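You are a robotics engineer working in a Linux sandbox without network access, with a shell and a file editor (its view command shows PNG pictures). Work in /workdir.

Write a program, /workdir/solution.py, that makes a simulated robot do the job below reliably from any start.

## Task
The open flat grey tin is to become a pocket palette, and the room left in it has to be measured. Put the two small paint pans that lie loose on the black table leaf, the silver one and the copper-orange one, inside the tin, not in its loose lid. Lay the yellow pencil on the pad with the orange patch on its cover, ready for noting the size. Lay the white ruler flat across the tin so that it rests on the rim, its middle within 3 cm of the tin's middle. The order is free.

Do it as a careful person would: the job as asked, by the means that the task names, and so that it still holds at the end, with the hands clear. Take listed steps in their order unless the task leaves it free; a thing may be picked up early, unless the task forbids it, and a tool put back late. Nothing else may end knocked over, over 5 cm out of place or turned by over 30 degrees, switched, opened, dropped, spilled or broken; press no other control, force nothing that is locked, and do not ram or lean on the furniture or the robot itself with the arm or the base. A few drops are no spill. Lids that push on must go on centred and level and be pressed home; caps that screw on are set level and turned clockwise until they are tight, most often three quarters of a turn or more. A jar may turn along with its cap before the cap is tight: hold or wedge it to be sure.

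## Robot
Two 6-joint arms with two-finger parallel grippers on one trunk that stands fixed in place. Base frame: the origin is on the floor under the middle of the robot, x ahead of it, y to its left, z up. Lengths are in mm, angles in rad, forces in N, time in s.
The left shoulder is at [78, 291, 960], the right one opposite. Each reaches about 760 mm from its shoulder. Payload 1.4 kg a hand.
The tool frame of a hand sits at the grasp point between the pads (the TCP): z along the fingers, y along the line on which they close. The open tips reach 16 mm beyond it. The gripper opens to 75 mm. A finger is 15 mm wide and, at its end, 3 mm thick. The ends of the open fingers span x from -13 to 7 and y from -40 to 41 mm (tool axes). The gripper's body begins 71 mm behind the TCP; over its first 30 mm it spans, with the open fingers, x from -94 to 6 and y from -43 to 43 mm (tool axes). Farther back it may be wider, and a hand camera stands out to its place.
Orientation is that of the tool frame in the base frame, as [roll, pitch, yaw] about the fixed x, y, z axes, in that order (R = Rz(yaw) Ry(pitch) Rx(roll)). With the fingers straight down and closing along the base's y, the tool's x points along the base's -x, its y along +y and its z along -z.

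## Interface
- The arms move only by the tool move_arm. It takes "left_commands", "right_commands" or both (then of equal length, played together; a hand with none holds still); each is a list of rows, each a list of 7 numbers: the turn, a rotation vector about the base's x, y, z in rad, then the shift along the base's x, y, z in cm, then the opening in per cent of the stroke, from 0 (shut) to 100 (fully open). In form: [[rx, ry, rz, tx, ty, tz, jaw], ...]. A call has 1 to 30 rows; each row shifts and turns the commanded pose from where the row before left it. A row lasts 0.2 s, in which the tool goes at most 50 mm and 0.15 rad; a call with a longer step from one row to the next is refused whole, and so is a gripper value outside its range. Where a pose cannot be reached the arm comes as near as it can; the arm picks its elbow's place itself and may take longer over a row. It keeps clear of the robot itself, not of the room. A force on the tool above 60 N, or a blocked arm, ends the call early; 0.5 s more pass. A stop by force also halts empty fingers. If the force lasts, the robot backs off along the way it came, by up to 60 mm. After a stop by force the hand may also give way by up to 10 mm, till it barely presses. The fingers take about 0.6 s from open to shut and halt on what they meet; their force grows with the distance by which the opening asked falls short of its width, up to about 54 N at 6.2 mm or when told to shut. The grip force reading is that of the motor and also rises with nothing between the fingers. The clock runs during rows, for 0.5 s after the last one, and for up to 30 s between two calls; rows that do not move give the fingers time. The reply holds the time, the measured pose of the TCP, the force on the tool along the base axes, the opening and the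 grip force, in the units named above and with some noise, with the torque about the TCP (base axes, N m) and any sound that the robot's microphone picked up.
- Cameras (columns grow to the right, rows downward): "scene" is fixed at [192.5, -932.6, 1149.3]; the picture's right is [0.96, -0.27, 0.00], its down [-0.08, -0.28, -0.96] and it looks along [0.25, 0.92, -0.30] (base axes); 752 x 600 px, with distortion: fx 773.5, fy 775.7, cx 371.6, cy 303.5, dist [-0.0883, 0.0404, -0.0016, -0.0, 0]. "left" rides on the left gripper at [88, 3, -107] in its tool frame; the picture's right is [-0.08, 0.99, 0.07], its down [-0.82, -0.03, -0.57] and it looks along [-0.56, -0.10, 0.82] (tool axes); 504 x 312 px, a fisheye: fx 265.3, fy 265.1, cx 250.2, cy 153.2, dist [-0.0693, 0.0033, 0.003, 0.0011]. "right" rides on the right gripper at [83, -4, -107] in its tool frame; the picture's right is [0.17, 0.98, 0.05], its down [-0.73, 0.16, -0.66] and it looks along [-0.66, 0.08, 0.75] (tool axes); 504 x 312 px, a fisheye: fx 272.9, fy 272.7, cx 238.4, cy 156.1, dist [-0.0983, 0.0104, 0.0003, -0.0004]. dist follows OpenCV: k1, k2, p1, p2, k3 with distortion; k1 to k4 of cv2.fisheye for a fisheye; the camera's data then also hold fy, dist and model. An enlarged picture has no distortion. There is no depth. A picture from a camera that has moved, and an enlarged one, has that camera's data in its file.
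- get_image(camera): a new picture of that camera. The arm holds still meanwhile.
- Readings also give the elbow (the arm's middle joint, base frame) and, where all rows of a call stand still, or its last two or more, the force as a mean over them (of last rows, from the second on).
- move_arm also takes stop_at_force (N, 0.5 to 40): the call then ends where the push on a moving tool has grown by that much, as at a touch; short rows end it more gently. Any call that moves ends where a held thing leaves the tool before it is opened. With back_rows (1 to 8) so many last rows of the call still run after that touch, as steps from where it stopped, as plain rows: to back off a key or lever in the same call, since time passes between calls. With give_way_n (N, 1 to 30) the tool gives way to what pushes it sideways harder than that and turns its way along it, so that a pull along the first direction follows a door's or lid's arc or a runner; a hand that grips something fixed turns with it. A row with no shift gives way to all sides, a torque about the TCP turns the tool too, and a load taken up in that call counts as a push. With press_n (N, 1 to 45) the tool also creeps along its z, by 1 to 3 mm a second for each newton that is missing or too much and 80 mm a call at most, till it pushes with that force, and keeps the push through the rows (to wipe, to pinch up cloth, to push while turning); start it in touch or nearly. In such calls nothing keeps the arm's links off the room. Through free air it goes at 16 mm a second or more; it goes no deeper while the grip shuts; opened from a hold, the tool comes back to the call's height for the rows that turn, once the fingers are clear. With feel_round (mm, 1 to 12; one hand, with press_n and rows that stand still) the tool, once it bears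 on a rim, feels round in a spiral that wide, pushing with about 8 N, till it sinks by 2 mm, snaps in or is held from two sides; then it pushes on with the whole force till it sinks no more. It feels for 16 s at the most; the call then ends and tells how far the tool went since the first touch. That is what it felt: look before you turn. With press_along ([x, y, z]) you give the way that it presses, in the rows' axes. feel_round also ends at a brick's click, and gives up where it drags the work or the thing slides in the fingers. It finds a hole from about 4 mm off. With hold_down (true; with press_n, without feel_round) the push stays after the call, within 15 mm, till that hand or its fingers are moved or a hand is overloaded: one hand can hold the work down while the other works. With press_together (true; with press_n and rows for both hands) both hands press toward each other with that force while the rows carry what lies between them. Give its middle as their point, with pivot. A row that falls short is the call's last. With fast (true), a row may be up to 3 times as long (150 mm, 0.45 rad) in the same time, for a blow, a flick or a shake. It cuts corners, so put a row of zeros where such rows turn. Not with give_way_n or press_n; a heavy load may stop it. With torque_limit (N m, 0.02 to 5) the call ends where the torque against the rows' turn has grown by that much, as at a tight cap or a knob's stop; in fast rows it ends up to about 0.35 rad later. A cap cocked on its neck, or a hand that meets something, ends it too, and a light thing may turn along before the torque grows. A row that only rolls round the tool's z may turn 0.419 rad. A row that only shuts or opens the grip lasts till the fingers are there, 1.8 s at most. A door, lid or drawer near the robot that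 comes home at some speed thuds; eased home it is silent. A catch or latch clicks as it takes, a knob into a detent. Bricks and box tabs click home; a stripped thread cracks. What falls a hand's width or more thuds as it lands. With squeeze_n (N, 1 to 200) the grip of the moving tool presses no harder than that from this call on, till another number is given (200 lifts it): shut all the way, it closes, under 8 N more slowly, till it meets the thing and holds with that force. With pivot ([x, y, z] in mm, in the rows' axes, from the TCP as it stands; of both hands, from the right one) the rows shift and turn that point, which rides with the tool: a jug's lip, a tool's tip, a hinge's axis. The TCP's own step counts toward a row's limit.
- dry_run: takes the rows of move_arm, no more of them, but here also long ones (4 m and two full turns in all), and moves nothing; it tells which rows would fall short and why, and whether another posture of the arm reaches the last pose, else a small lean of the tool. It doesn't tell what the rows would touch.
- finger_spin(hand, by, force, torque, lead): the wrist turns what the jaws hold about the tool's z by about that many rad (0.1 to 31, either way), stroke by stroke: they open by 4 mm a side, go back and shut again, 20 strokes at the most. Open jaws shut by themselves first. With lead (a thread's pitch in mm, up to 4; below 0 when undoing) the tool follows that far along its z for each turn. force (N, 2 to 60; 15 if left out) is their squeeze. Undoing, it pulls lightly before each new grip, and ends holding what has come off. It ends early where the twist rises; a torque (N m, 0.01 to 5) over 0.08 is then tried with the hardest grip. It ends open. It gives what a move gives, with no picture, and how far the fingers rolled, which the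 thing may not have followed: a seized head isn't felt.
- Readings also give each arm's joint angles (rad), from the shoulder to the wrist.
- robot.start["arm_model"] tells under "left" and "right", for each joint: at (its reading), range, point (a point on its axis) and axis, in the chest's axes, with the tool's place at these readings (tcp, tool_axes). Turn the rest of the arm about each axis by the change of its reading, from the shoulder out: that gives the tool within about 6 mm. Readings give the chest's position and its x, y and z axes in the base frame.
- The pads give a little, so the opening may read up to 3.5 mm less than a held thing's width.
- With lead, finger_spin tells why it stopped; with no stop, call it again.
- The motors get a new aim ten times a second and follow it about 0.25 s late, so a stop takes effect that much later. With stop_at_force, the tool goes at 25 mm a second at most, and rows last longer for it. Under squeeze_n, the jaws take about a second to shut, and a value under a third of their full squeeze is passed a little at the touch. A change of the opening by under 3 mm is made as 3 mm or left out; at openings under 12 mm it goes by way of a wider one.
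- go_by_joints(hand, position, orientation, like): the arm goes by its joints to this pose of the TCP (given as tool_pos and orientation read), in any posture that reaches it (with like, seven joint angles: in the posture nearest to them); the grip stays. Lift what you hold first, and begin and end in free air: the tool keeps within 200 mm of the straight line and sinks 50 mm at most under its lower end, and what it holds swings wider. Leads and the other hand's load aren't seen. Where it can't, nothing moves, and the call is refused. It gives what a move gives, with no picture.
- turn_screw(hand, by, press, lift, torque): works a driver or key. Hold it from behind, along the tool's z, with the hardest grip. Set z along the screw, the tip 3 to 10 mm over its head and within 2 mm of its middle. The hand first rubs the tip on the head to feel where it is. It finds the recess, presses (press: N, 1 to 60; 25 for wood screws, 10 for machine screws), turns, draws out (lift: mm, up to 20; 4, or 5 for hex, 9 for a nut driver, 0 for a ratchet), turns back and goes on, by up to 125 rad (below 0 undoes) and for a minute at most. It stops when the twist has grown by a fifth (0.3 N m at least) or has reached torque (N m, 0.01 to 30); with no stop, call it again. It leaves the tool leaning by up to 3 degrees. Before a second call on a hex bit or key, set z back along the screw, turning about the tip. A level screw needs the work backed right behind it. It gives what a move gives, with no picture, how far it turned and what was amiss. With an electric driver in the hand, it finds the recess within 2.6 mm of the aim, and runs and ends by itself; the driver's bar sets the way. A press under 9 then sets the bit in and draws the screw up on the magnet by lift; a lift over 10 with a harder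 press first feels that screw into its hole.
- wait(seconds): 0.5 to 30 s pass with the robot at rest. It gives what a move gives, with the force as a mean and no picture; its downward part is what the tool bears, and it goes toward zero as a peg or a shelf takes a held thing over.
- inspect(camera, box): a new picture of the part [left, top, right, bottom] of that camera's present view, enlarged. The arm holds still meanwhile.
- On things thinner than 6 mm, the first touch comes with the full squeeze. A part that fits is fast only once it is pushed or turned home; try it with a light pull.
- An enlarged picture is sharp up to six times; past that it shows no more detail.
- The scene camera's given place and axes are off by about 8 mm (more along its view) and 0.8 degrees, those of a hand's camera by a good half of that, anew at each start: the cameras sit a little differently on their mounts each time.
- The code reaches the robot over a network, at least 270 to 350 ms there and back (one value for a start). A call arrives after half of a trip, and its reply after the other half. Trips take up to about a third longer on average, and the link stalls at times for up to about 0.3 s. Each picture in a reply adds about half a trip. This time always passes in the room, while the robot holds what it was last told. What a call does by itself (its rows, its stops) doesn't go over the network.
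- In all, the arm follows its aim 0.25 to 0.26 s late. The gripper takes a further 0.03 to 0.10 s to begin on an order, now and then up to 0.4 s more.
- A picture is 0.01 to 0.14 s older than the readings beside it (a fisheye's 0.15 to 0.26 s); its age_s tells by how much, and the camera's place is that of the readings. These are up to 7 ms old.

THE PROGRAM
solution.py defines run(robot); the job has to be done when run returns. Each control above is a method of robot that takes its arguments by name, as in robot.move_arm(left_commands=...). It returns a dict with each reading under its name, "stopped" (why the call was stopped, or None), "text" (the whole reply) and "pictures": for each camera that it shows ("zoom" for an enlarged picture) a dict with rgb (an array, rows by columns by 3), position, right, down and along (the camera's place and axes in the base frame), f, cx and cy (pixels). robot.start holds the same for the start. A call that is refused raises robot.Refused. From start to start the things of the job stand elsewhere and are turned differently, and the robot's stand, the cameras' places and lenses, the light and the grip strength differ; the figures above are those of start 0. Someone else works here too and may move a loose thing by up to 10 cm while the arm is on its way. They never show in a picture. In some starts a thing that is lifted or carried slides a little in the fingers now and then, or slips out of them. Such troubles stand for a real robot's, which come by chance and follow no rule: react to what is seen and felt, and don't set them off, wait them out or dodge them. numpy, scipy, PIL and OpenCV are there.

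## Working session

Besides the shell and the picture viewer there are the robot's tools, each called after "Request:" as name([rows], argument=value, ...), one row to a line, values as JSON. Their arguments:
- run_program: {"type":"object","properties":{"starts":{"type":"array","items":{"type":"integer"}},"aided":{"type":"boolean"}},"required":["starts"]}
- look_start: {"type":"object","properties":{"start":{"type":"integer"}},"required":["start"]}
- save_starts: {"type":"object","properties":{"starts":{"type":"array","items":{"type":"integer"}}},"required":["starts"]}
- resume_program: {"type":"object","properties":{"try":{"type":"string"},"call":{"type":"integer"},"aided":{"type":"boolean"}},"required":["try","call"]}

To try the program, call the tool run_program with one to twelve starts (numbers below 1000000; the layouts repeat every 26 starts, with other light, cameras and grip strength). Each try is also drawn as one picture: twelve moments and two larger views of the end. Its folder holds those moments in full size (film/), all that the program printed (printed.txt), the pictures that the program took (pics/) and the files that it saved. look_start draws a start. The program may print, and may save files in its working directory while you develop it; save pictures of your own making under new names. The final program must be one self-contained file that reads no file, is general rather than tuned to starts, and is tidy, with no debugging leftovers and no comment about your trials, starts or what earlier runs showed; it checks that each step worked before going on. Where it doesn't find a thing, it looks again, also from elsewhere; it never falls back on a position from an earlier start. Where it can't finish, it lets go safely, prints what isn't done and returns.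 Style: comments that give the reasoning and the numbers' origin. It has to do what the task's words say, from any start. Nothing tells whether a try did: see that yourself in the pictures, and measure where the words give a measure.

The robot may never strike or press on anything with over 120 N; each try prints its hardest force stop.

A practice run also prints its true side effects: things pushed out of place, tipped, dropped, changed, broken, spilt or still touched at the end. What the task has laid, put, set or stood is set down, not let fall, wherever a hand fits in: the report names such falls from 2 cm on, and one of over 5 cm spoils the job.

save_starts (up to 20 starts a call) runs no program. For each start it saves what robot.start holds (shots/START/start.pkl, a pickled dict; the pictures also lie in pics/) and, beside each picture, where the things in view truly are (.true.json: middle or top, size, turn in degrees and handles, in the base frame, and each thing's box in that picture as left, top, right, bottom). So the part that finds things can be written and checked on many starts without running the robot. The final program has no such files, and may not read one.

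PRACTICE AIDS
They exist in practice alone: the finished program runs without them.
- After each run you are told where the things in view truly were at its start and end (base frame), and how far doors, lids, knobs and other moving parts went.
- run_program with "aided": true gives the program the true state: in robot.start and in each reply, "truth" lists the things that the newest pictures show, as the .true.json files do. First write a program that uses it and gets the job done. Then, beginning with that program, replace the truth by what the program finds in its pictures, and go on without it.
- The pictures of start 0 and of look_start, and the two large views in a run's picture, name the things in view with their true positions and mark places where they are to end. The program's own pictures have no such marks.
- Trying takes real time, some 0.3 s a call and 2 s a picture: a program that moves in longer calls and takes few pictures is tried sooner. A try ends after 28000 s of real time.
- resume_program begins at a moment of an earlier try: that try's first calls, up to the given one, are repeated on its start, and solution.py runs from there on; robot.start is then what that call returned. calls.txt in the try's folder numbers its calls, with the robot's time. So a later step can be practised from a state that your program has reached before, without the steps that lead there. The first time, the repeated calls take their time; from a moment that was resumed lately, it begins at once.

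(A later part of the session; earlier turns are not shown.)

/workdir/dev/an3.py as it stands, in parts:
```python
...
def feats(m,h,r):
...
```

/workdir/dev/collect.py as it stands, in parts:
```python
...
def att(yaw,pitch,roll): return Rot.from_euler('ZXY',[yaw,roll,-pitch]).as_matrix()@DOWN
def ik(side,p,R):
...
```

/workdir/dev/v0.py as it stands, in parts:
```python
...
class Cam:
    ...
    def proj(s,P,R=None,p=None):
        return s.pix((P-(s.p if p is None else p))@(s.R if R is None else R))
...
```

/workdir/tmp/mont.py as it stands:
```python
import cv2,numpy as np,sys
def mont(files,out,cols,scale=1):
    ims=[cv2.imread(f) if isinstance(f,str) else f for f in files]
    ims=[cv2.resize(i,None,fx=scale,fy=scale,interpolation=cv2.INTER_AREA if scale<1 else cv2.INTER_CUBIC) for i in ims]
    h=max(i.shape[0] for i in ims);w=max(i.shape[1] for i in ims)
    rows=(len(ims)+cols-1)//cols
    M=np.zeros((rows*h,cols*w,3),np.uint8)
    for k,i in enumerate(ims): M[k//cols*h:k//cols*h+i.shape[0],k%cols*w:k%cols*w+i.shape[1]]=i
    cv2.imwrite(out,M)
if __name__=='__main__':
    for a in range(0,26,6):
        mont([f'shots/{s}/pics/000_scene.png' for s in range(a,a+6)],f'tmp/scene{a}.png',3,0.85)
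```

View /workdir/tmp/h.png

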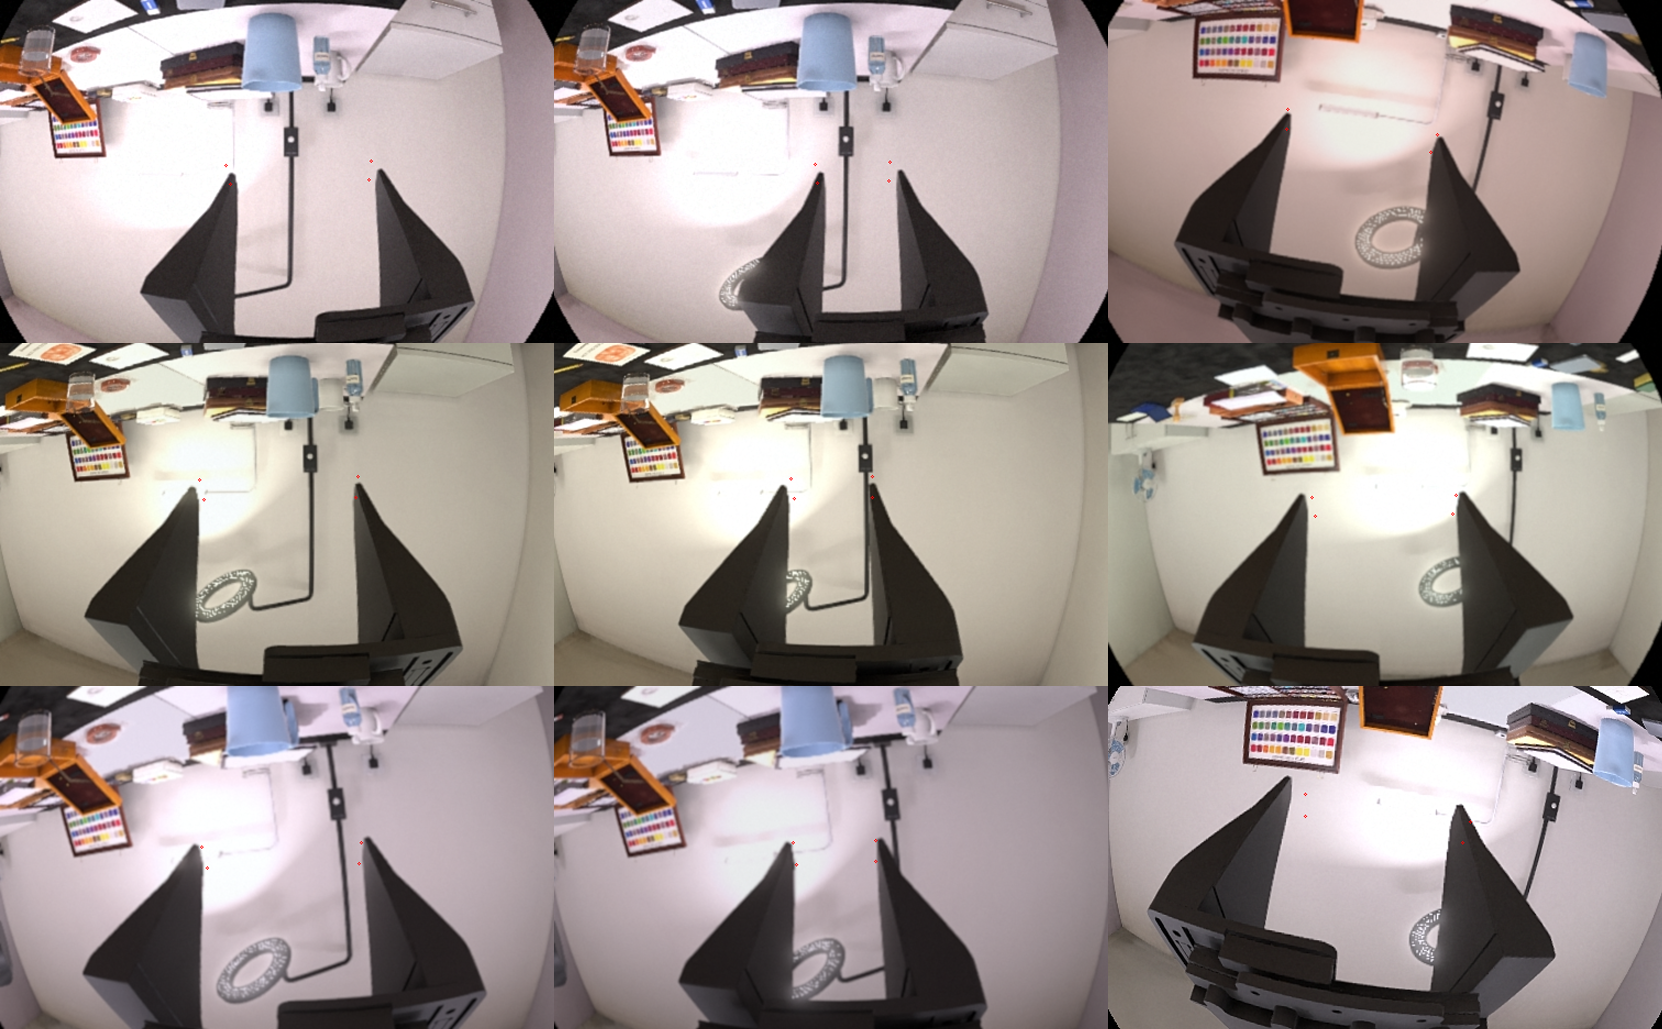

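```bash
cd /workdir; cat > dev/an5.py <<'E'
import sys;sys.path.insert(0,'dev')
from an3 import *
from collect import att,ik
for run in sys.argv[1:]:
    st,L=pickle.load(open(f'runs/{run}/log.pkl','rb'))
    for hand,s in(('left',1),('right',-1)):
        E=[];D=[];prev=None;TT=[]
        for l in L:
            if l[0]!='move' or l[1]!=hand: continue
            _,h,p,a,r=l;f,_,J,tau=feats(st['arm_model'][h],h,r);Rm=Rot.from_euler('xyz',r[h+'_orientation']).as_matrix()
            e=np.linalg.solve(J,np.r_[Rot.from_matrix(att(*a)@Rm.T).as_rotvec(),p-r[h+'_tool_pos']])
            if prev is not None:
                d=np.linalg.solve(J,np.r_[Rot.from_matrix(att(*a)@att(*(a+(prev[1]-a)*.05)).T).as_rotvec(),(p-prev[0])*.05])
                E.append(e*1000);D.append(d*20);TT.append(tau)
            prev=(p,a)
        E=np.array(E);D=np.array(D);TT=np.array(TT);o=[]
        for j in range(6):
            m=abs(D[:,j])>.1;A=np.c_[np.ones(m.sum()),np.sign(D[m,j]),TT[m,j]-TT[:,j].mean()];x=np.linalg.lstsq(A,E[m,j],rcond=1e-3)[0]
            o.append('b%5.1f d%5.1f g%5.1f s%4.1f'%(*x,np.std(E[m,j]-A@x)))
        print(run[-3:],hand[0],' | '.join(o))
print(np.c_[D[:,1],E[:,1],TT[:,1],D[:,3],E[:,3],D[:,4],E[:,4]][:14])
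E
python3 dev/an5.py 004_start0 004_start3 004_start12
```

```text
rt0 l b -2.1 d  3.7 g  0.0 s 4.2 | b  2.2 d  7.1 g  1.2 s 4.1 | b -1.6 d  6.6 g -1.1 s 6.8 | b -2.6 d  2.4 g -0.9 s 5.7 | b  0.3 d  4.2 g -2.0 s 3.1 | b -1.7 d  4.8 g-340.7 s 4.5
rt0 r b -1.3 d  3.3 g  0.0 s 2.7 | b  0.7 d  9.9 g  1.0 s 6.3 | b -6.9 d  9.8 g -5.2 s 9.0 | b  4.8 d  6.4 g  5.3 s 3.4 | b  0.4 d  6.8 g-11.9 s 2.7 | b -1.3 d  5.6 g-301.2 s 3.4
rt3 l b -0.9 d  1.8 g  0.0 s 5.2 | b  4.6 d 13.2 g -0.7 s 7.4 | b-12.5 d  8.1 g  0.2 s13.4 | b  7.0 d  4.0 g  2.9 s 9.1 | b -0.2 d  5.0 g -4.2 s 2.6 | b -0.9 d  4.2 g-603.7 s 4.3
rt3 r b -1.5 d  2.6 g  0.0 s 3.4 | b -3.8 d 13.2 g -0.4 s 6.5 | b  2.6 d  8.3 g  0.0 s10.3 | b  0.4 d  5.3 g  3.9 s 6.7 | b -0.6 d  6.1 g  6.5 s 2.8 | b -1.2 d  4.5 g450.2 s 3.5
t12 l b  0.5 d  1.6 g  0.0 s 4.4 | b  2.9 d  8.4 g  2.7 s 8.2 | b-17.7 d 10.6 g-11.7 s14.8 | b  7.5 d  2.0 g-15.5 s 9.4 | b -1.1 d  6.3 g -0.3 s 2.0 | b  0.9 d  5.3 g498.6 s 5.2
t12 r b  2.6 d  1.8 g  0.0 s 3.8 | b  0.3 d 11.0 g  1.6 s 5.8 | b -7.5 d  9.7 g  0.5 s 9.1 | b  2.8 d  4.7 g  1.1 s 5.6 | b -1.7 d  5.4 g -4.4 s 2.6 | b  3.1 d  5.4 g-101.7 s 4.2
[[ -0.    -8.11   2.82   0.    -2.79  -0.   -14.83]
 [ -0.    -8.11   2.82   0.    -2.8   -0.   -14.83]
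 [  0.59   2.7    5.08   0.49   7.92   0.42   6.7 ]
 [  1.82   5.37  11.75   0.68   0.45   0.16   8.55]
 [ -0.3  -13.4    8.61  -0.23  -4.69  -0.09  -5.01]
 [  0.13  15.27   7.59   0.67  13.99   0.08   6.  ]
 [ -0.13  -4.86   6.87   0.18   8.09   0.11  -2.18]
 [  0.04  -5.77   6.8   -0.43  -2.2    0.71   4.17]
 [  0.21  10.37   8.04   0.29  -0.84   0.13   1.21]
 [ -0.09  -5.04   4.32   0.46  -0.9   -0.18  -6.76]
 [  0.83  12.15   8.26   1.02   4.31  -0.44  -9.46]
 [ -0.    -6.22   8.56  -0.58   4.98  -0.69  -7.68]
 [  0.1   17.04   9.06   0.06  14.14   0.16   6.1 ]
 [ -0.58  -2.85   8.02  -0.37   0.67   0.22   2.82]]
```

```bash
cd /workdir; python3 - <<'E'
src=open('dev/collect.py').read()
head=src[:src.index('def run')]
open('dev/collect2.py','w').write(head+'''
POSES=[('finger',[400,300,1060],[0,1.1,0],100),('finger',[400,300,1060],[0,1.1,0],35),('view',[330,140,990],[0,0,0],0),('view',[440,170,945],[.9,0.03,0.03],0),('view',[430,330,950],[-.2,.1,0],0),('view',[460,360,945],[-1.3,0,-.05],0)]
def run(robot):
    LOG=[];last=[robot.start];H=(('left',1),('right',-1))
    cmd={h:(np.array(robot.start[h+'_tool_pos']),Rot.from_euler('xyz',robot.start[h+'_orientation']).as_matrix(),np.zeros(3)) for h in('left','right')}
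    for k,(tag,P,A,jaw) in enumerate(POSES):
        tg={h:(np.array(P,float)*[1,s,1],np.array(A,float)*[s,1,s]) for h,s in H}
        n=max(int(max(np.linalg.norm(tg[h][0]-cmd[h][0])/28,np.linalg.norm(tg[h][1]-cmd[h][2])/.09,3))+1 for h in tg)
        kw={}
        for h,(p,a) in tg.items():
            p0,R0,a0=cmd[h];rows=[];t0=0
            for i in range(1,n+1):
                t=(i/n)**2*(3-2*i/n);R=att(*(a0+(a-a0)*t));rows.append([*Rot.from_matrix(R@R0.T).as_rotvec(),*((p-p0)*(t-t0)/10),jaw]);R0=R;t0=t
            rows.append([0]*6+[jaw]);kw[h+'_commands']=[[float(v) for v in x] for x in rows];cmd[h]=(p,R0,a)
        r=robot.move_arm(**kw)
        for h,(p,a) in tg.items():
            LOG.append(('move',h,p,a,r))
            if r['stopped'] or np.linalg.norm(p-r[h+'_tool_pos'])>14: print(h,p,a,r[h+'_tool_pos'],r['stopped'],r['text'].split('\\n')[-1])
            LOG.append((tag,h,robot.get_image(camera=h),r))
        if k==0: LOG.append(('scene','scene',robot.get_image(camera='scene'),r))
    pickle.dump((robot.start,LOG),open('log.pkl','wb'))
''')
E
cp dev/collect2.py solution.py; python3 -c "
from solution import *
for t,p,a,j in POSES: print(np.round(ik(1,np.array(p),att(*a)) or 0,2))"
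```

```text
[ 0.   -0.5   2.24  0.3   0.    0.  ]
[ 0.   -0.5   2.24  0.3   0.    0.  ]
[-0.47  0.31  1.42  1.41  0.    0.47]
[-0.25  0.6   1.17  1.38  0.04  1.15]
[ 0.06  0.46  1.36  1.22 -0.03 -0.26]
[ 0.05  0.61  1.16  1.42 -0.01 -1.35]
```

Request:
run_program(starts=[52,54,55,57,58,62,66,68,72,73,74,75], aided=true)

```text
start 52: the program ran to its end; ended at 27 s after 19 calls; force stops 0; side effects: ruler lies in pencil tin, not on its rim; picture: runs/005_start52/film.png
truly, at the start (base frame, mm): metallic silver paint pan middle [357.0, 134.0, 786.0], turned -174.0 degrees; grey flat tin top [479.0, 79.0, 783.0], turned 29.0 degrees; metallic copper paint pan middle [376.0, -38.0, 786.0], turned 85.0 degrees; pencil middle [533.0, -350.0, 784.0], turned 56.0 degrees; hot pressed pocket pad middle [396.0, -134.0, 786.0]; white ruler middle [398.0, 207.0, 782.0], turned 1.0 degrees; grey flat tin middle [479.0, 79.0, 789.0], turned 29.0 degrees; water glass middle [612.0, -217.0, 826.0], turned -101.0 degrees; pencil drawing block middle [632.0, -68.0, 784.0], turned -85.0 degrees; grey flat tin lid middle [654.0, 143.0, 784.0], turned -109.0 degrees; eraser middle [661.0, 48.0, 786.0], turned -14.0 degrees; sponge middle [605.0, 358.0, 795.0]
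truly, at the end (base frame, mm): metallic silver paint pan middle [357.0, 134.0, 786.0], turned -174.0 degrees; grey flat tin top [479.0, 79.0, 783.0], turned 29.0 degrees; metallic copper paint pan middle [376.0, -38.0, 786.0], turned 85.0 degrees; pencil middle [533.0, -350.0, 784.0], turned 56.0 degrees; hot pressed pocket pad middle [396.0, -134.0, 786.0]; white ruler middle [398.0, 207.0, 782.0], turned 1.0 degrees; grey flat tin middle [479.0, 79.0, 789.0], turned 29.0 degrees; sponge middle [605.0, 358.0, 795.0]; water glass middle [612.0, -217.0, 826.0], turned -101.0 degrees; wooden sketch box middle [685.0, -423.0, 804.0], turned -89.0 degrees; lid stay middle [743.0, -345.0, 854.0], turned to 145.0 degrees (shut 0.0, open 145.0); grey flat tin lid middle [654.0, 143.0, 784.0], turned -109.0 degrees; lid stay middle [827.0, -347.0, 880.0], turned to 145.0 degrees (shut 0.0, open 145.0); pencil drawing block middle [632.0, -68.0, 784.0], turned -85.0 degrees; leather shoulder strap middle [808.0, -249.0, 789.0], its own corners [[826.0, -201.0, 781.0], [820.0, -283.0, 781.0], [820.0, -283.0, 796.0], [826.0, -201.0, 796.0]], 26% lying open; first elastic loop middle [848.0, -357.0, 847.0], slid to -0.0 (shut 0.0, open 5.0)
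truly, parts that move: lid stay turns from 0 (shut) to 145 (open) degrees: 145 at the start, 145 to 145 on the way, 145 at the end; lid stay turns from 0 (shut) to 145 (open) degrees: 145 at the start, 145 to 145 on the way, 145 at the end; lid stay turns from 0 (shut) to 145 (open) degrees: 145 at the start, 145 to 145 on the way, 145 at the end; lower elastic cord slides from 0 (shut) to 3 (open) mm: -0 at the start, -0 to -0 on the way, -0 at the end; first elastic loop slides from 0 (shut) to 5 (open) mm: -0 at the start, -0 to -0 on the way, -0 at the end

start 54: the program ran to its end; ended at 26 s after 19 calls; force stops 0; side effects: ruler lies in pencil tin, not on its rim; picture: runs/005_start54/film.png
truly, at the start (base frame, mm): metallic silver paint pan middle [520.0, -4.0, 787.0], turned -126.0 degrees; grey flat tin top [638.0, 136.0, 784.0], turned -89.0 degrees; metallic copper paint pan middle [554.0, 280.0, 787.0], turned -38.0 degrees; pencil middle [678.0, -210.0, 785.0], turned 31.0 degrees; hot pressed pocket pad middle [649.0, -48.0, 787.0]; white ruler middle [768.0, 333.0, 783.0], turned -2.0 degrees; grey flat tin middle [638.0, 136.0, 790.0], turned -89.0 degrees
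truly, at the end (base frame, mm): metallic silver paint pan middle [520.0, -4.0, 787.0], turned -126.0 degrees; grey flat tin top [638.0, 136.0, 784.0], turned -89.0 degrees; metallic copper paint pan middle [554.0, 280.0, 787.0], turned -38.0 degrees; pencil middle [678.0, -210.0, 785.0], turned 31.0 degrees; hot pressed pocket pad middle [649.0, -48.0, 787.0]; white ruler middle [768.0, 333.0, 783.0], turned -2.0 degrees; grey flat tin middle [638.0, 136.0, 790.0], turned -89.0 degrees; sponge middle [824.0, 461.0, 797.0]; grey flat tin lid middle [845.0, 250.0, 785.0], turned -87.0 degrees; eraser middle [822.0, 149.0, 787.0], turned 15.0 degrees

start 55: the program ran to its end; ended at 27 s after 19 calls; force stops 0; side effects: ruler lies in pencil tin, not on its rim; picture: runs/005_start55/film.png
truly, at the start (base frame, mm): metallic silver paint pan middle [562.0, -42.0, 791.0], turned -7.0 degrees; grey flat tin top [649.0, 19.0, 788.0], turned -4.0 degrees; metallic copper paint pan middle [530.0, 131.0, 791.0], turned 3.0 degrees; pencil middle [669.0, -302.0, 788.0], turned 70.0 degrees; hot pressed pocket pad middle [677.0, -129.0, 791.0]; white ruler middle [563.0, 228.0, 786.0], turned 6.0 degrees; grey flat tin middle [649.0, 19.0, 793.0], turned -4.0 degrees
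truly, at the end (base frame, mm): metallic silver paint pan middle [562.0, -42.0, 791.0], turned -7.0 degrees; grey flat tin top [649.0, 19.0, 788.0], turned -4.0 degrees; metallic copper paint pan middle [530.0, 131.0, 791.0], turned 3.0 degrees; pencil middle [669.0, -302.0, 788.0], turned 70.0 degrees; hot pressed pocket pad middle [677.0, -129.0, 791.0]; white ruler middle [563.0, 228.0, 786.0], turned 6.0 degrees; grey flat tin middle [649.0, 19.0, 793.0], turned -4.0 degrees; sponge middle [743.0, 409.0, 800.0]; grey flat tin lid middle [828.0, 180.0, 789.0], turned -107.0 degrees

start 57: the program ran to its end; ended at 28 s after 19 calls; force stops 0; side effects: ruler lies in pencil tin, not on its rim; picture: runs/005_start57/film.png
truly, at the start (base frame, mm): metallic silver paint pan middle [395.0, 55.0, 783.0], turned 167.0 degrees; grey flat tin top [513.0, 168.0, 780.0], turned -146.0 degrees; metallic copper paint pan middle [378.0, 203.0, 783.0], turned -23.0 degrees; pencil middle [391.0, -320.0, 781.0], turned -70.0 degrees; hot pressed pocket pad middle [408.0, -84.0, 783.0]; white ruler middle [489.0, 403.0, 778.0], turned -15.0 degrees; grey flat tin middle [513.0, 168.0, 785.0], turned -146.0 degrees; grey flat tin lid middle [704.0, 226.0, 781.0], turned -124.0 degrees; eraser middle [697.0, 132.0, 783.0], turned -24.0 degrees; water glass middle [625.0, -155.0, 823.0], turned -106.0 degrees; sponge middle [684.0, 403.0, 792.0]; pencil drawing block middle [679.0, -1.0, 781.0], turned -86.0 degrees
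truly, at the end (base frame, mm): metallic silver paint pan middle [395.0, 55.0, 783.0], turned 167.0 degrees; grey flat tin top [513.0, 168.0, 780.0], turned -146.0 degrees; metallic copper paint pan middle [378.0, 203.0, 783.0], turned -23.0 degrees; pencil middle [391.0, -320.0, 781.0], turned -70.0 degrees; hot pressed pocket pad middle [408.0, -84.0, 783.0]; white ruler middle [489.0, 403.0, 778.0], turned -15.0 degrees; grey flat tin middle [513.0, 168.0, 785.0], turned -146.0 degrees; sponge middle [684.0, 403.0, 792.0]; water glass middle [625.0, -155.0, 823.0], turned -106.0 degrees; wooden sketch box middle [729.0, -357.0, 800.0], turned -90.0 degrees; grey flat tin lid middle [704.0, 226.0, 781.0], turned -124.0 degrees; lid stay middle [788.0, -280.0, 851.0], turned to 145.0 degrees (shut 0.0, open 145.0); eraser middle [697.0, 132.0, 783.0], turned -24.0 degrees; watercolour painting block middle [683.0, -651.0, 783.0], turned -93.0 degrees; lid stay middle [871.0, -282.0, 877.0], turned to 145.0 degrees (shut 0.0, open 145.0); lower elastic cord middle [885.0, -407.0, 838.0], slid to -0.0 (shut 0.0, open 3.0)
truly, parts that move: lid stay turns from 0 (shut) to 145 (open) degrees: 145 at the start, 145 to 145 on the way, 145 at the end; snap hook gate turns from 0 (shut) to 28 (open) degrees: -0 at the start, -0 to -0 on the way, -0 at the end; lid stay turns from 0 (shut) to 145 (open) degrees: 145 at the start, 145 to 145 on the way, 145 at the end; lid stay turns from 0 (shut) to 145 (open) degrees: 145 at the start, 145 to 145 on the way, 145 at the end; lower elastic cord slides from 0 (shut) to 3 (open) mm: -0 at the start, -0 to -0 on the way, -0 at the end

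start 58: the program ran to its end; ended at 27 s after 19 calls; force stops 0; side effects: ruler lies in pencil tin, not on its rim; picture: runs/005_start58/film.png
truly, at the start (base frame, mm): metallic silver paint pan middle [515.0, 10.0, 788.0], turned 61.0 degrees; grey flat tin top [648.0, 38.0, 785.0], turned -78.0 degrees; metallic copper paint pan middle [515.0, 150.0, 788.0], turned -34.0 degrees; pencil middle [584.0, -313.0, 786.0], turned -18.0 degrees; hot pressed pocket pad middle [519.0, -156.0, 788.0]; white ruler middle [678.0, 303.0, 784.0], turned -14.0 degrees; grey flat tin middle [648.0, 38.0, 791.0], turned -78.0 degrees
truly, at the end (base frame, mm): metallic silver paint pan middle [515.0, 10.0, 788.0], turned 61.0 degrees; grey flat tin top [648.0, 38.0, 785.0], turned -78.0 degrees; metallic copper paint pan middle [515.0, 150.0, 788.0], turned -34.0 degrees; pencil middle [584.0, -313.0, 786.0], turned -18.0 degrees; hot pressed pocket pad middle [519.0, -156.0, 788.0]; white ruler middle [678.0, 303.0, 784.0], turned -14.0 degrees; grey flat tin middle [648.0, 38.0, 791.0], turned -78.0 degrees; water glass middle [741.0, -219.0, 828.0], turned -72.0 degrees; sponge middle [780.0, 411.0, 798.0]; wooden sketch box middle [859.0, -418.0, 806.0], turned -89.0 degrees

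start 62: the program ran to its end; ended at 26 s after 19 calls; force stops 0; side effects: ruler lies in pencil tin, not on its rim; picture: runs/005_start62/film.png
truly, at the start (base frame, mm): metallic silver paint pan middle [483.0, 119.0, 790.0], turned -168.0 degrees; grey flat tin top [640.0, 160.0, 787.0], turned 124.0 degrees; metallic copper paint pan middle [592.0, 15.0, 790.0], turned 23.0 degrees; pencil middle [670.0, -260.0, 788.0], turned 132.0 degrees; hot pressed pocket pad middle [639.0, -86.0, 790.0]; white ruler middle [661.0, 289.0, 786.0], turned 11.0 degrees; grey flat tin middle [640.0, 160.0, 793.0], turned 124.0 degrees
truly, at the end (base frame, mm): metallic silver paint pan middle [483.0, 119.0, 790.0], turned -168.0 degrees; grey flat tin top [640.0, 160.0, 787.0], turned 124.0 degrees; metallic copper paint pan middle [592.0, 15.0, 790.0], turned 23.0 degrees; pencil middle [670.0, -260.0, 788.0], turned 132.0 degrees; hot pressed pocket pad middle [639.0, -86.0, 790.0]; white ruler middle [661.0, 289.0, 786.0], turned 11.0 degrees; grey flat tin middle [640.0, 160.0, 793.0], turned 124.0 degrees; sponge middle [748.0, 463.0, 800.0]; grey flat tin lid middle [811.0, 220.0, 788.0], turned -75.0 degrees; water glass middle [798.0, -156.0, 830.0], turned -106.0 degrees; eraser middle [798.0, 125.0, 790.0], turned 13.0 degrees

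start 66: the program ran to its end; ended at 27 s after 19 calls; force stops 0; side effects: ruler lies in pencil tin, not on its rim; picture: runs/005_start66/film.png
truly, at the start (base frame, mm): metallic silver paint pan middle [501.0, 162.0, 793.0], turned -41.0 degrees; grey flat tin top [663.0, 82.0, 790.0], turned 4.0 degrees; metallic copper paint pan middle [514.0, 37.0, 793.0], turned 91.0 degrees; pencil middle [588.0, -311.0, 791.0], turned 120.0 degrees; hot pressed pocket pad middle [580.0, -115.0, 793.0]; white ruler middle [706.0, 244.0, 789.0], turned 6.0 degrees; grey flat tin middle [663.0, 82.0, 796.0], turned 4.0 degrees
truly, at the end (base frame, mm): metallic silver paint pan middle [501.0, 162.0, 793.0], turned -41.0 degrees; grey flat tin top [663.0, 82.0, 790.0], turned 4.0 degrees; metallic copper paint pan middle [514.0, 37.0, 793.0], turned 91.0 degrees; pencil middle [588.0, -311.0, 791.0], turned 120.0 degrees; hot pressed pocket pad middle [580.0, -115.0, 793.0]; white ruler middle [706.0, 244.0, 789.0], turned 6.0 degrees; grey flat tin middle [663.0, 82.0, 796.0], turned 4.0 degrees; sponge middle [737.0, 411.0, 802.0]; water glass middle [809.0, -181.0, 833.0], turned -51.0 degrees; grey flat tin lid middle [811.0, 171.0, 791.0], turned -65.0 degrees; wooden sketch box middle [861.0, -394.0, 811.0], turned -87.0 degrees

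start 68: the program ran to its end; ended at 26 s after 19 calls; force stops 0; side effects: ruler lies in pencil tin, not on its rim; picture: runs/005_start68/film.png
truly, at the start (base frame, mm): metallic silver paint pan middle [353.0, 88.0, 779.0], turned 119.0 degrees; grey flat tin top [449.0, 10.0, 776.0], turned -45.0 degrees; metallic copper paint pan middle [322.0, -34.0, 779.0], turned 149.0 degrees; pencil middle [332.0, -389.0, 777.0], turned -111.0 degrees; hot pressed pocket pad middle [344.0, -184.0, 779.0]; white ruler middle [404.0, 216.0, 775.0], turned 15.0 degrees; grey flat tin middle [449.0, 10.0, 782.0], turned -45.0 degrees; water glass middle [640.0, -269.0, 819.0], turned -74.0 degrees; pencil drawing block middle [616.0, -100.0, 777.0], turned -87.0 degrees; eraser middle [606.0, 23.0, 779.0], turned 12.0 degrees; lid stay middle [719.0, -380.0, 847.0], turned to 145.0 degrees (shut 0.0, open 145.0); wooden sketch box middle [659.0, -457.0, 797.0], turned -91.0 degrees
truly, at the end (base frame, mm): metallic silver paint pan middle [353.0, 88.0, 779.0], turned 119.0 degrees; grey flat tin top [449.0, 10.0, 776.0], turned -45.0 degrees; metallic copper paint pan middle [322.0, -34.0, 779.0], turned 149.0 degrees; pencil middle [332.0, -389.0, 777.0], turned -111.0 degrees; hot pressed pocket pad middle [344.0, -184.0, 779.0]; white ruler middle [404.0, 216.0, 775.0], turned 15.0 degrees; grey flat tin middle [449.0, 10.0, 782.0], turned -45.0 degrees; sponge middle [606.0, 305.0, 789.0]; water glass middle [640.0, -269.0, 819.0], turned -74.0 degrees; wooden sketch box middle [659.0, -457.0, 797.0], turned -91.0 degrees; lid stay middle [719.0, -380.0, 847.0], turned to 145.0 degrees (shut 0.0, open 145.0); grey flat tin lid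 middle [649.0, 129.0, 777.0], turned -128.0 degrees; pencil drawing block middle [616.0, -100.0, 777.0], turned -87.0 degrees; lid stay middle [803.0, -384.0, 874.0], turned to 145.0 degrees (shut 0.0, open 145.0); leather shoulder strap middle [786.0, -285.0, 782.0], its own corners [[806.0, -238.0, 775.0], [798.0, -320.0, 775.0], [798.0, -320.0, 790.0], [806.0, -238.0, 790.0]], 26% lying open; clear plastic bag middle [790.0, -280.0, 782.0]
truly, parts that move: lid stay turns from 0 (shut) to 145 (open) degrees: 145 at the start, 145 to 145 on the way, 145 at the end; lid stay turns from 0 (shut) to 145 (open) degrees: 145 at the start, 145 to 145 on the way, 145 at the end; lid stay turns from 0 (shut) to 145 (open) degrees: 145 at the start, 145 to 145 on the way, 145 at the end

start 72: the program ran to its end; ended at 27 s after 19 calls; force stops 0; side effects: ruler lies in pencil tin, not on its rim; picture: runs/005_start72/film.png
truly, at the start (base frame, mm): metallic silver paint pan middle [328.0, -135.0, 779.0], turned -140.0 degrees; grey flat tin top [461.0, 36.0, 776.0], turned 73.0 degrees; metallic copper paint pan middle [332.0, -37.0, 779.0], turned -74.0 degrees; pencil middle [431.0, -354.0, 777.0], turned -36.0 degrees; hot pressed pocket pad middle [441.0, -187.0, 779.0]; white ruler middle [521.0, 255.0, 774.0], turned -5.0 degrees; grey flat tin middle [461.0, 36.0, 781.0], turned 73.0 degrees; pencil drawing block middle [627.0, -150.0, 777.0], turned -92.0 degrees; water glass middle [631.0, -304.0, 819.0], turned -39.0 degrees; eraser middle [647.0, -9.0, 779.0], turned -38.0 degrees; grey flat tin lid middle [675.0, 76.0, 777.0], turned -129.0 degrees; lid stay middle [703.0, -439.0, 847.0], turned to 145.0 degrees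 (shut 0.0, open 145.0)
truly, at the end (base frame, mm): metallic silver paint pan middle [328.0, -135.0, 779.0], turned -140.0 degrees; grey flat tin top [461.0, 36.0, 776.0], turned 73.0 degrees; metallic copper paint pan middle [332.0, -37.0, 779.0], turned -74.0 degrees; pencil middle [431.0, -354.0, 777.0], turned -36.0 degrees; hot pressed pocket pad middle [441.0, -187.0, 779.0]; white ruler middle [521.0, 255.0, 774.0], turned -5.0 degrees; grey flat tin middle [461.0, 36.0, 781.0], turned 73.0 degrees; water glass middle [631.0, -304.0, 819.0], turned -39.0 degrees; lid stay middle [703.0, -439.0, 847.0], turned to 145.0 degrees (shut 0.0, open 145.0); wooden sketch box middle [637.0, -510.0, 796.0], turned -96.0 degrees; sponge middle [715.0, 281.0, 788.0]; pencil drawing block middle [627.0, -150.0, 777.0], turned -92.0 degrees; lid stay middle [786.0, -451.0, 873.0], turned to 145.0 degrees (shut 0.0, open 145.0); leather shoulder strap middle [779.0, -351.0, 782.0], its own corners [[803.0, -306.0, 774.0], [787.0, -387.0, 774.0], [787.0, -387.0, 789.0], [803.0, -306.0, 789.0]], 26% lying open; clear plastic bag middle [784.0, -347.0, 781.0]; brass snap hook middle [793.0, -348.0, 775.0], turned 114.0 degrees
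truly, parts that move: lid stay turns from 0 (shut) to 145 (open) degrees: 145 at the start, 145 to 145 on the way, 145 at the end; lid stay turns from 0 (shut) to 145 (open) degrees: 145 at the start, 145 to 145 on the way, 145 at the end; lid stay turns from 0 (shut) to 145 (open) degrees: 145 at the start, 145 to 145 on the way, 145 at the end; second elastic loop slides from 0 (shut) to 5 (open) mm: -0 at the start, -0 to -0 on the way, -0 at the end

start 73: the program ran to its end; ended at 26 s after 19 calls; force stops 0; side effects: ruler lies in pencil tin, not on its rim; picture: runs/005_start73/film.png
truly, at the start (base frame, mm): metallic silver paint pan middle [527.0, -71.0, 789.0], turned 54.0 degrees; grey flat tin top [664.0, 210.0, 786.0], turned -61.0 degrees; metallic copper paint pan middle [575.0, 62.0, 789.0], turned -27.0 degrees; pencil middle [644.0, -334.0, 787.0], turned -149.0 degrees; hot pressed pocket pad middle [650.0, -66.0, 789.0]; white ruler middle [595.0, 381.0, 785.0], turned 0.0 degrees; grey flat tin middle [664.0, 210.0, 792.0], turned -61.0 degrees
truly, at the end (base frame, mm): metallic silver paint pan middle [527.0, -71.0, 789.0], turned 54.0 degrees; grey flat tin top [664.0, 210.0, 786.0], turned -61.0 degrees; metallic copper paint pan middle [575.0, 62.0, 789.0], turned -27.0 degrees; pencil middle [644.0, -334.0, 787.0], turned -149.0 degrees; hot pressed pocket pad middle [650.0, -66.0, 789.0]; white ruler middle [595.0, 381.0, 785.0], turned 0.0 degrees; grey flat tin middle [664.0, 210.0, 792.0], turned -61.0 degrees; sponge middle [822.0, 422.0, 798.0]; grey flat tin lid middle [843.0, 230.0, 787.0], turned -88.0 degrees; wooden sketch box middle [876.0, -347.0, 807.0], turned -89.0 degrees

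start 74: the program ran to its end; ended at 27 s after 19 calls; force stops 0; side effects: ruler lies in pencil tin, not on its rim; picture: runs/005_start74/film.png
truly, at the start (base frame, mm): metallic silver paint pan middle [396.0, 3.0, 795.0], turned -60.0 degrees; grey flat tin top [522.0, 144.0, 792.0], turned 7.0 degrees; metallic copper paint pan middle [403.0, 220.0, 795.0], turned -91.0 degrees; pencil middle [517.0, -395.0, 793.0], turned 0.0 degrees; hot pressed pocket pad middle [493.0, -187.0, 795.0]; white ruler middle [564.0, 339.0, 790.0], turned -11.0 degrees; grey flat tin middle [522.0, 144.0, 797.0], turned 7.0 degrees; grey flat tin lid middle [668.0, 202.0, 793.0], turned -64.0 degrees; pencil drawing block middle [670.0, -17.0, 793.0], turned -81.0 degrees; water glass middle [696.0, -195.0, 835.0], turned -132.0 degrees; sponge middle [652.0, 405.0, 804.0]
truly, at the end (base frame, mm): metallic silver paint pan middle [396.0, 3.0, 795.0], turned -60.0 degrees; grey flat tin top [522.0, 144.0, 792.0], turned 7.0 degrees; metallic copper paint pan middle [403.0, 220.0, 795.0], turned -91.0 degrees; pencil middle [517.0, -395.0, 793.0], turned 0.0 degrees; hot pressed pocket pad middle [493.0, -187.0, 795.0]; white ruler middle [564.0, 339.0, 790.0], turned -11.0 degrees; grey flat tin middle [522.0, 144.0, 797.0], turned 7.0 degrees; sponge middle [652.0, 405.0, 804.0]; grey flat tin lid middle [668.0, 202.0, 793.0], turned -64.0 degrees; water glass middle [696.0, -195.0, 835.0], turned -132.0 degrees; wooden sketch box middle [748.0, -368.0, 812.0], turned -85.0 degrees; lid stay middle [800.0, -286.0, 863.0], turned to 145.0 degrees (shut 0.0, open 145.0); water jug middle [822.0, 298.0, 858.0], turned 131.0 degrees; eraser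 middle [729.0, 127.0, 795.0], turned 3.0 degrees; watercolour painting block middle [746.0, -608.0, 795.0], turned -49.0 degrees; pencil drawing block middle [670.0, -17.0, 793.0], turned -81.0 degrees
truly, parts that move: lid stay turns from 0 (shut) to 145 (open) degrees: 145 at the start, 145 to 145 on the way, 145 at the end

start 75: the program ran to its end; ended at 27 s after 19 calls; force stops 0; side effects: ruler lies in pencil tin, not on its rim; picture: runs/005_start75/film.png
truly, at the start (base frame, mm): metallic silver paint pan middle [344.0, -25.0, 779.0], turned -155.0 degrees; grey flat tin top [493.0, 119.0, 776.0], turned -72.0 degrees; metallic copper paint pan middle [424.0, -5.0, 779.0], turned -145.0 degrees; pencil middle [521.0, -143.0, 777.0], turned -112.0 degrees; hot pressed pocket pad middle [400.0, -170.0, 779.0]; white ruler middle [426.0, 346.0, 774.0], turned 3.0 degrees; grey flat tin middle [493.0, 119.0, 781.0], turned -72.0 degrees; eraser middle [640.0, 92.0, 779.0], turned 17.0 degrees; water glass middle [626.0, -213.0, 819.0], turned -68.0 degrees; grey flat tin lid middle [679.0, 189.0, 777.0], turned -77.0 degrees; pencil drawing block middle [665.0, -28.0, 777.0], turned -80.0 degrees; sponge middle [658.0, 377.0, 788.0]
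truly, at the end (base frame, mm): metallic silver paint pan middle [344.0, -25.0, 779.0], turned -155.0 degrees; grey flat tin top [493.0, 119.0, 776.0], turned -72.0 degrees; metallic copper paint pan middle [424.0, -5.0, 779.0], turned -145.0 degrees; pencil middle [521.0, -143.0, 777.0], turned -112.0 degrees; hot pressed pocket pad middle [400.0, -170.0, 779.0]; white ruler middle [426.0, 346.0, 774.0], turned 3.0 degrees; grey flat tin middle [493.0, 119.0, 781.0], turned -72.0 degrees; sponge middle [658.0, 377.0, 788.0]; water glass middle [626.0, -213.0, 819.0], turned -68.0 degrees; grey flat tin lid middle [679.0, 189.0, 777.0], turned -77.0 degrees; wooden sketch box middle [749.0, -378.0, 796.0], turned -84.0 degrees; lid stay middle [800.0, -295.0, 847.0], turned to 145.0 degrees (shut 0.0, open 145.0); eraser middle [640.0, 92.0, 779.0], turned 17.0 degrees; watercolour painting block middle [670.0, -668.0, 779.0], turned -64.0 degrees; water jug middle [853.0, 274.0, 842.0], turned 130.0 degrees; pencil drawing block middle [665.0, -28.0, 777.0], turned -80.0 degrees
truly, parts that move: lid stay turns from 0 (shut) to 145 (open) degrees: 145 at the start, 145 to 145 on the way, 145 at the end
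```

```bash
cd /workdir; cat runs/005_*/printed.txt | cut -c1-200 | head; cat > dev/fing.py <<'E'
import sys,glob;sys.path.insert(0,'dev');sys.path.insert(0,'tmp')
from v0 import *
from mont import mont
from scipy.optimize import least_squares
C=[]
for run in sorted(glob.glob('runs/00[45]_*')):
    st,L=pickle.load(open(f'{run}/log.pkl','rb'))
    for h in('left','right'):
        cs=[]
        for l in L:
            if l[0]=='finger' and l[1]==h and l[3][h+'_grip_width']>10:
                c=Cam(l[2]['pictures'][h]);r=l[3];Rt=Rot.from_euler('xyz',r[h+'_orientation']).as_matrix();c.w=r[h+'_grip_width']/2
                c.p0=Rt.T@(c.p-r[h+'_tool_pos']);c.R0=Rt.T@c.R;cs.append(c)
        C.append([cs,np.zeros(6),run[-2:]+h[0]])
ZI=np.array([15,8,0,-10,-20,-30]);ZO=np.array([15,8,0,-8,-16,-24,-32])
sh=np.r_[-2,-6,-10,-16,-24,-32, 2.5,4,6,9,13,18,23, 6.5,0]
def model(sh,w):
    zi=np.arange(13,-29,-2.);zo=np.arange(13,-31,-2.);P=[];N=[]
    for s in(1,-1):
        P+=[np.c_[np.interp(-zi,-ZI,sh[:6]),s*w+0*zi,zi],np.c_[6.5+0*zo,s*(w+np.interp(-zo,-ZO,sh[6:13])),zo],np.array([[6.5,s*(w+1.1),16]]*5)]
        N+=[[[0,-s,0]]*len(zi),[[0,s,0]]*len(zo),[[1,0,1]]*5]
    return np.vstack(P),np.vstack(N).astype(float)
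def setp(c,x):
    D=Rot.from_rotvec(x[:3]).as_matrix();c.R=D@c.R0;c.p=c.p0+x[3:]
def meas(c,sh,rng):
    P,N=model(sh,c.w);u=c.proj(P);n=c.proj(P+N)-u;n/=np.linalg.norm(n,axis=1)[:,None]
    s=np.arange(-rng-3,rng+3.01,.5);U=(u[:,None]+n[:,None]*s[None,:,None]).astype(np.float32)
    v=cv2.remap(c.g,U[...,0],U[...,1],cv2.INTER_LINEAR);g=v[:,8:-4]-v[:,4:-8]
    k=g[:,1:-1].argmax(1)+1;i=np.arange(len(k));a,b,d=g[i,k-1],g[i,k],g[i,k+1]
    ok=(b>20)&(b>=a)&(b>=d);d=s[6:-6][k]+.25*(a-d)/np.minimum(a-2*b+d,-1e-3)
    return u+n*d[:,None],n,ok
def res(cs,x,sh):
    o=[]
    for c in cs:
        setp(c,x);e,n,ok=c.m;o.append(((c.proj(model(sh,c.w)[0])-e)*n).sum(1)[ok])
    return np.r_[np.concatenate(o)/.5,x[:3]/.007,x[3:]/4.8]
for rng in(20,14,10,6,4,3,2,2):
    n=15+6*len(C);H=np.eye(n)*1e-4;g=np.zeros(n);rr=[]
    for k,(cs,x,_) in enumerate(C):
        for c in cs: setp(c,x);c.m=meas(c,sh,rng)
        r=res(cs,x,sh);J=np.array([(res(cs,x+1e-4*d[15:],sh+1e-4*d[:15])-r)*1e4 for d in np.eye(21)]).T
        w=1/(1+(r/(rng/2))**2);w[-6:]=1;idx=np.r_[0:15,15+6*k:21+6*k];H[np.ix_(idx,idx)]+=J.T@(J*w[:,None]);g[idx]-=J.T@(w*r);rr.append(np.median(abs(r)))
    d=np.linalg.solve(H,g);sh=sh+d[:15]
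    for k in range(len(C)): C[k][1]=C[k][1]+d[15+6*k:21+6*k]
print(sh,np.round(rr,2));X=np.array([c[1] for c in C])*([57.3]*3+[1]*3);print(X.mean(0),X.std(0),abs(X).max(0));print([c[2] for c in C[:6]],X[:6])
ims=[]
for cs,x,_ in C[:4]:
    c=cs[0];setp(c,x);im=cv2.resize(c.rgb[...,::-1],None,fx=4,fy=4,interpolation=cv2.INTER_CUBIC)
    for u in c.proj(model(sh,c.w)[0]): cv2.circle(im,(int(u[0]*4+2),int(u[1]*4+2)),1,(0,0,255))
    m=(c.proj(np.array([0,0,0.]))*4).astype(int);ims.append(im[m[1]-150:m[1]+200,m[0]-400:m[0]+400])
mont(ims,'tmp/h.png',2)
E
python3 dev/fing.py
```

```text
[ -5.5  -12.07 -18.7  -24.8  -31.21 -37.49   2.84   4.05   5.5    6.74   9.35  12.86  16.06   6.5    0.  ] [0.55 0.54 0.91 0.94 0.55 0.63 0.76 1.22 0.65 0.78 0.73 0.77 0.64 0.58 1.37 1.03 0.73 0.69 0.9  0.99 0.58 1.32 1.39 0.57 0.34 0.61 0.71 1.18 0.63 0.6 ]
[-0.03  0.03 -0.08 -0.99  0.57  1.26] [0.47 0.27 0.47 4.14 3.49 4.46] [ 1.32  0.65  1.1  10.11  8.77  9.06]
['t0l', 't0r', '12l', '12r', 't3l', 't3r'] [[ 0.08  0.38 -0.12  3.42 -3.71 -0.51]
 [-0.51  0.16 -0.07  2.19 -2.48 -2.23]
 [-1.22 -0.31  0.38 -4.63 -2.01  5.95]
 [ 0.4   0.07 -0.23 -9.42  7.24  9.06]
 [-0.42 -0.09 -0.21  1.18  0.78  3.3 ]
 [ 0.36 -0.02 -0.22 -7.72  1.8   7.62]]
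```

View /workdir/tmp/h.png

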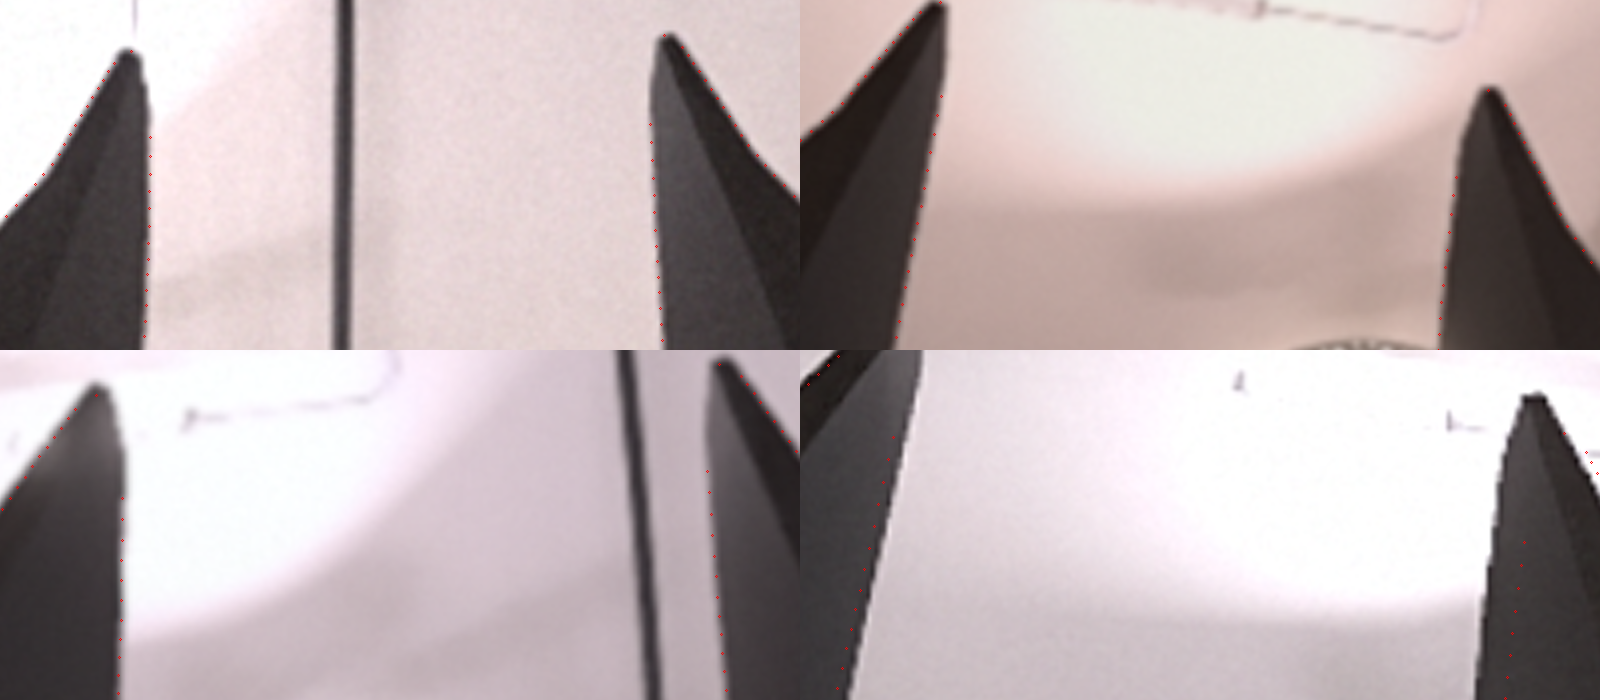

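```bash
cd /workdir; python3 - <<'E'
s=open('dev/fing.py').read()
s=s.replace("sh=np.r_[-2,-6,-10,-16,-24,-32, 2.5,4,6,9,13,18,23, 6.5,0]","sh=np.r_[-5.5,-12,-18.7,-24.8,-31,-37.5, 2.8,4,5.5,6.7,9.3,12.9,16, 0,0]")
s=s.replace("np.zeros(6),run","np.zeros(9),run")
s=s.replace("s*w+0*zi","s*(w+sh[13]*(16-zi)/45)").replace("6.5+0*zo","6.5+sh[14]*(16-zo)/45")
s=s.replace("for rng in(20,14,10,6,4,3,2,2):","""for cs,x,_ in C:
    c=cs[0];setp(c,x);P,N=model(sh,c.w);G=np.stack(np.meshgrid(*[np.arange(-18,19,1.5)]*3),-1).reshape(-1,3);gb=cv2.GaussianBlur(np.log(c.g+20),(0,0),1)
    def val(Q):
        u=c.proj(Q[None]-G[:,None]).astype(np.float32);return cv2.remap(gb,u[...,0],u[...,1],cv2.INTER_LINEAR)
    x[3:6]=G[(val(P+1.2*N)-val(P-1.2*N)).mean(1).argmax()]
for rng in(5,4,3,2,2,2,2):""")
s=s.replace("""    for c in cs:
        setp(c,x);e,n,ok=c.m;o.append(((c.proj(model(sh,c.w)[0])-e)*n).sum(1)[ok])
    return np.r_[np.concatenate(o)/.5,x[:3]/.007,x[3:]/4.8]""","""    for i,c in enumerate(cs):
        setp(c,x);e,n,ok=c.m;o.append(((c.proj(model(sh,c.w+x[7+i])[0])-e)*n).sum(1)[ok]-x[6])
    return np.r_[np.concatenate(o)/.5,x[:3]/.007,x[3:6]/4.8,x[6]/.5,x[7:]/float(sys.argv[1])]""")
s=s.replace("c.p0+x[3:]","c.p0+x[3:6]").replace("15+6*len","15+9*len").replace("np.eye(21)","np.eye(24)").replace("w[-6:]","w[-9:]").replace("15+6*k:21+6*k","15+9*k:24+9*k").replace("[1]*3","[1]*6")
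open('dev/fing.py','w').write(s)
E
python3 dev/fing.py 0.5; python3 dev/fing.py 0.02
```

```text
[ -3.37 -12.03 -20.63 -28.74 -37.08 -45.44   3.25   4.45   5.87   7.07   9.64  13.07  16.32   2.09   0.44] [0.33 0.38 0.64 0.4  0.34 0.24 0.4  0.52 0.26 0.42 0.46 0.31 0.35 0.42 0.38 0.34 0.36 0.56 0.29 0.39 0.27 0.31 0.56 0.41 0.33 0.44 0.3  0.34 0.56 0.29]
[-0.15 -0.01 -0.2   0.26  0.27 -0.71 -0.09  0.04 -0.16] [0.33 0.17 0.32 3.61 3.25 3.73 0.14 0.58 0.27] [0.99 0.37 0.79 6.4  8.   7.11 0.44 1.14 0.72]
['t0l', 't0r', '12l', '12r', 't3l', 't3r'] [[ 0.01 -0.08 -0.11  6.06 -3.83 -1.77 -0.06  0.49  0.08]
 [-0.4  -0.02  0.26  3.08 -1.72 -2.88  0.1  -0.08 -0.28]
 [-0.99  0.26 -0.79 -6.19 -3.71  7.11 -0.33 -0.5  -0.6 ]
 [-0.24 -0.37 -0.5  -5.17  6.93 -3.74 -0.25  0.17 -0.16]
 [-0.56 -0.13 -0.4   3.15  0.49  0.98 -0.1   0.54  0.13]
 [ 0.35 -0.18 -0.08 -5.73  1.97  5.56 -0.1   0.62  0.19]]
[ -4.03 -12.46 -20.71 -28.78 -36.94 -45.18   2.82   4.03   5.47   6.68   9.36  12.8   16.02   1.96   0.31] [0.35 0.4  0.86 0.27 0.3  0.26 0.39 0.51 0.32 0.47 0.68 0.41 0.36 0.49 0.41 0.3  0.33 0.51 0.32 0.32 0.35 0.37 0.61 0.41 0.34 0.45 0.38 0.47 0.64 0.3 ]
[-0.09 -0.   -0.15 -0.26  0.37  0.25 -0.38  0.   -0.  ] [0.36 0.18 0.28 3.86 3.24 4.28 0.13 0.01 0.01] [0.71 0.36 0.8  7.35 8.26 8.75 0.61 0.02 0.03]
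['t0l', 't0r', '12l', '12r', 't3l', 't3r'] [[ 0.02 -0.09 -0.21  4.49 -3.99  0.26 -0.19  0.01 -0.01]
 [-0.45 -0.14  0.18  3.02 -1.92 -1.83 -0.26  0.01 -0.02]
 [-0.52 -0.26 -0.01 -4.26 -1.38  6.58 -0.61  0.02 -0.02]
 [-0.12 -0.22 -0.46 -6.15  7.17 -2.62 -0.55  0.01 -0.02]
 [-0.58 -0.16 -0.52  1.58 -0.03  3.26 -0.24  0.   -0.  ]
 [ 0.38 -0.16 -0.06 -7.35  2.08  7.88 -0.23  0.   -0.  ]]
```

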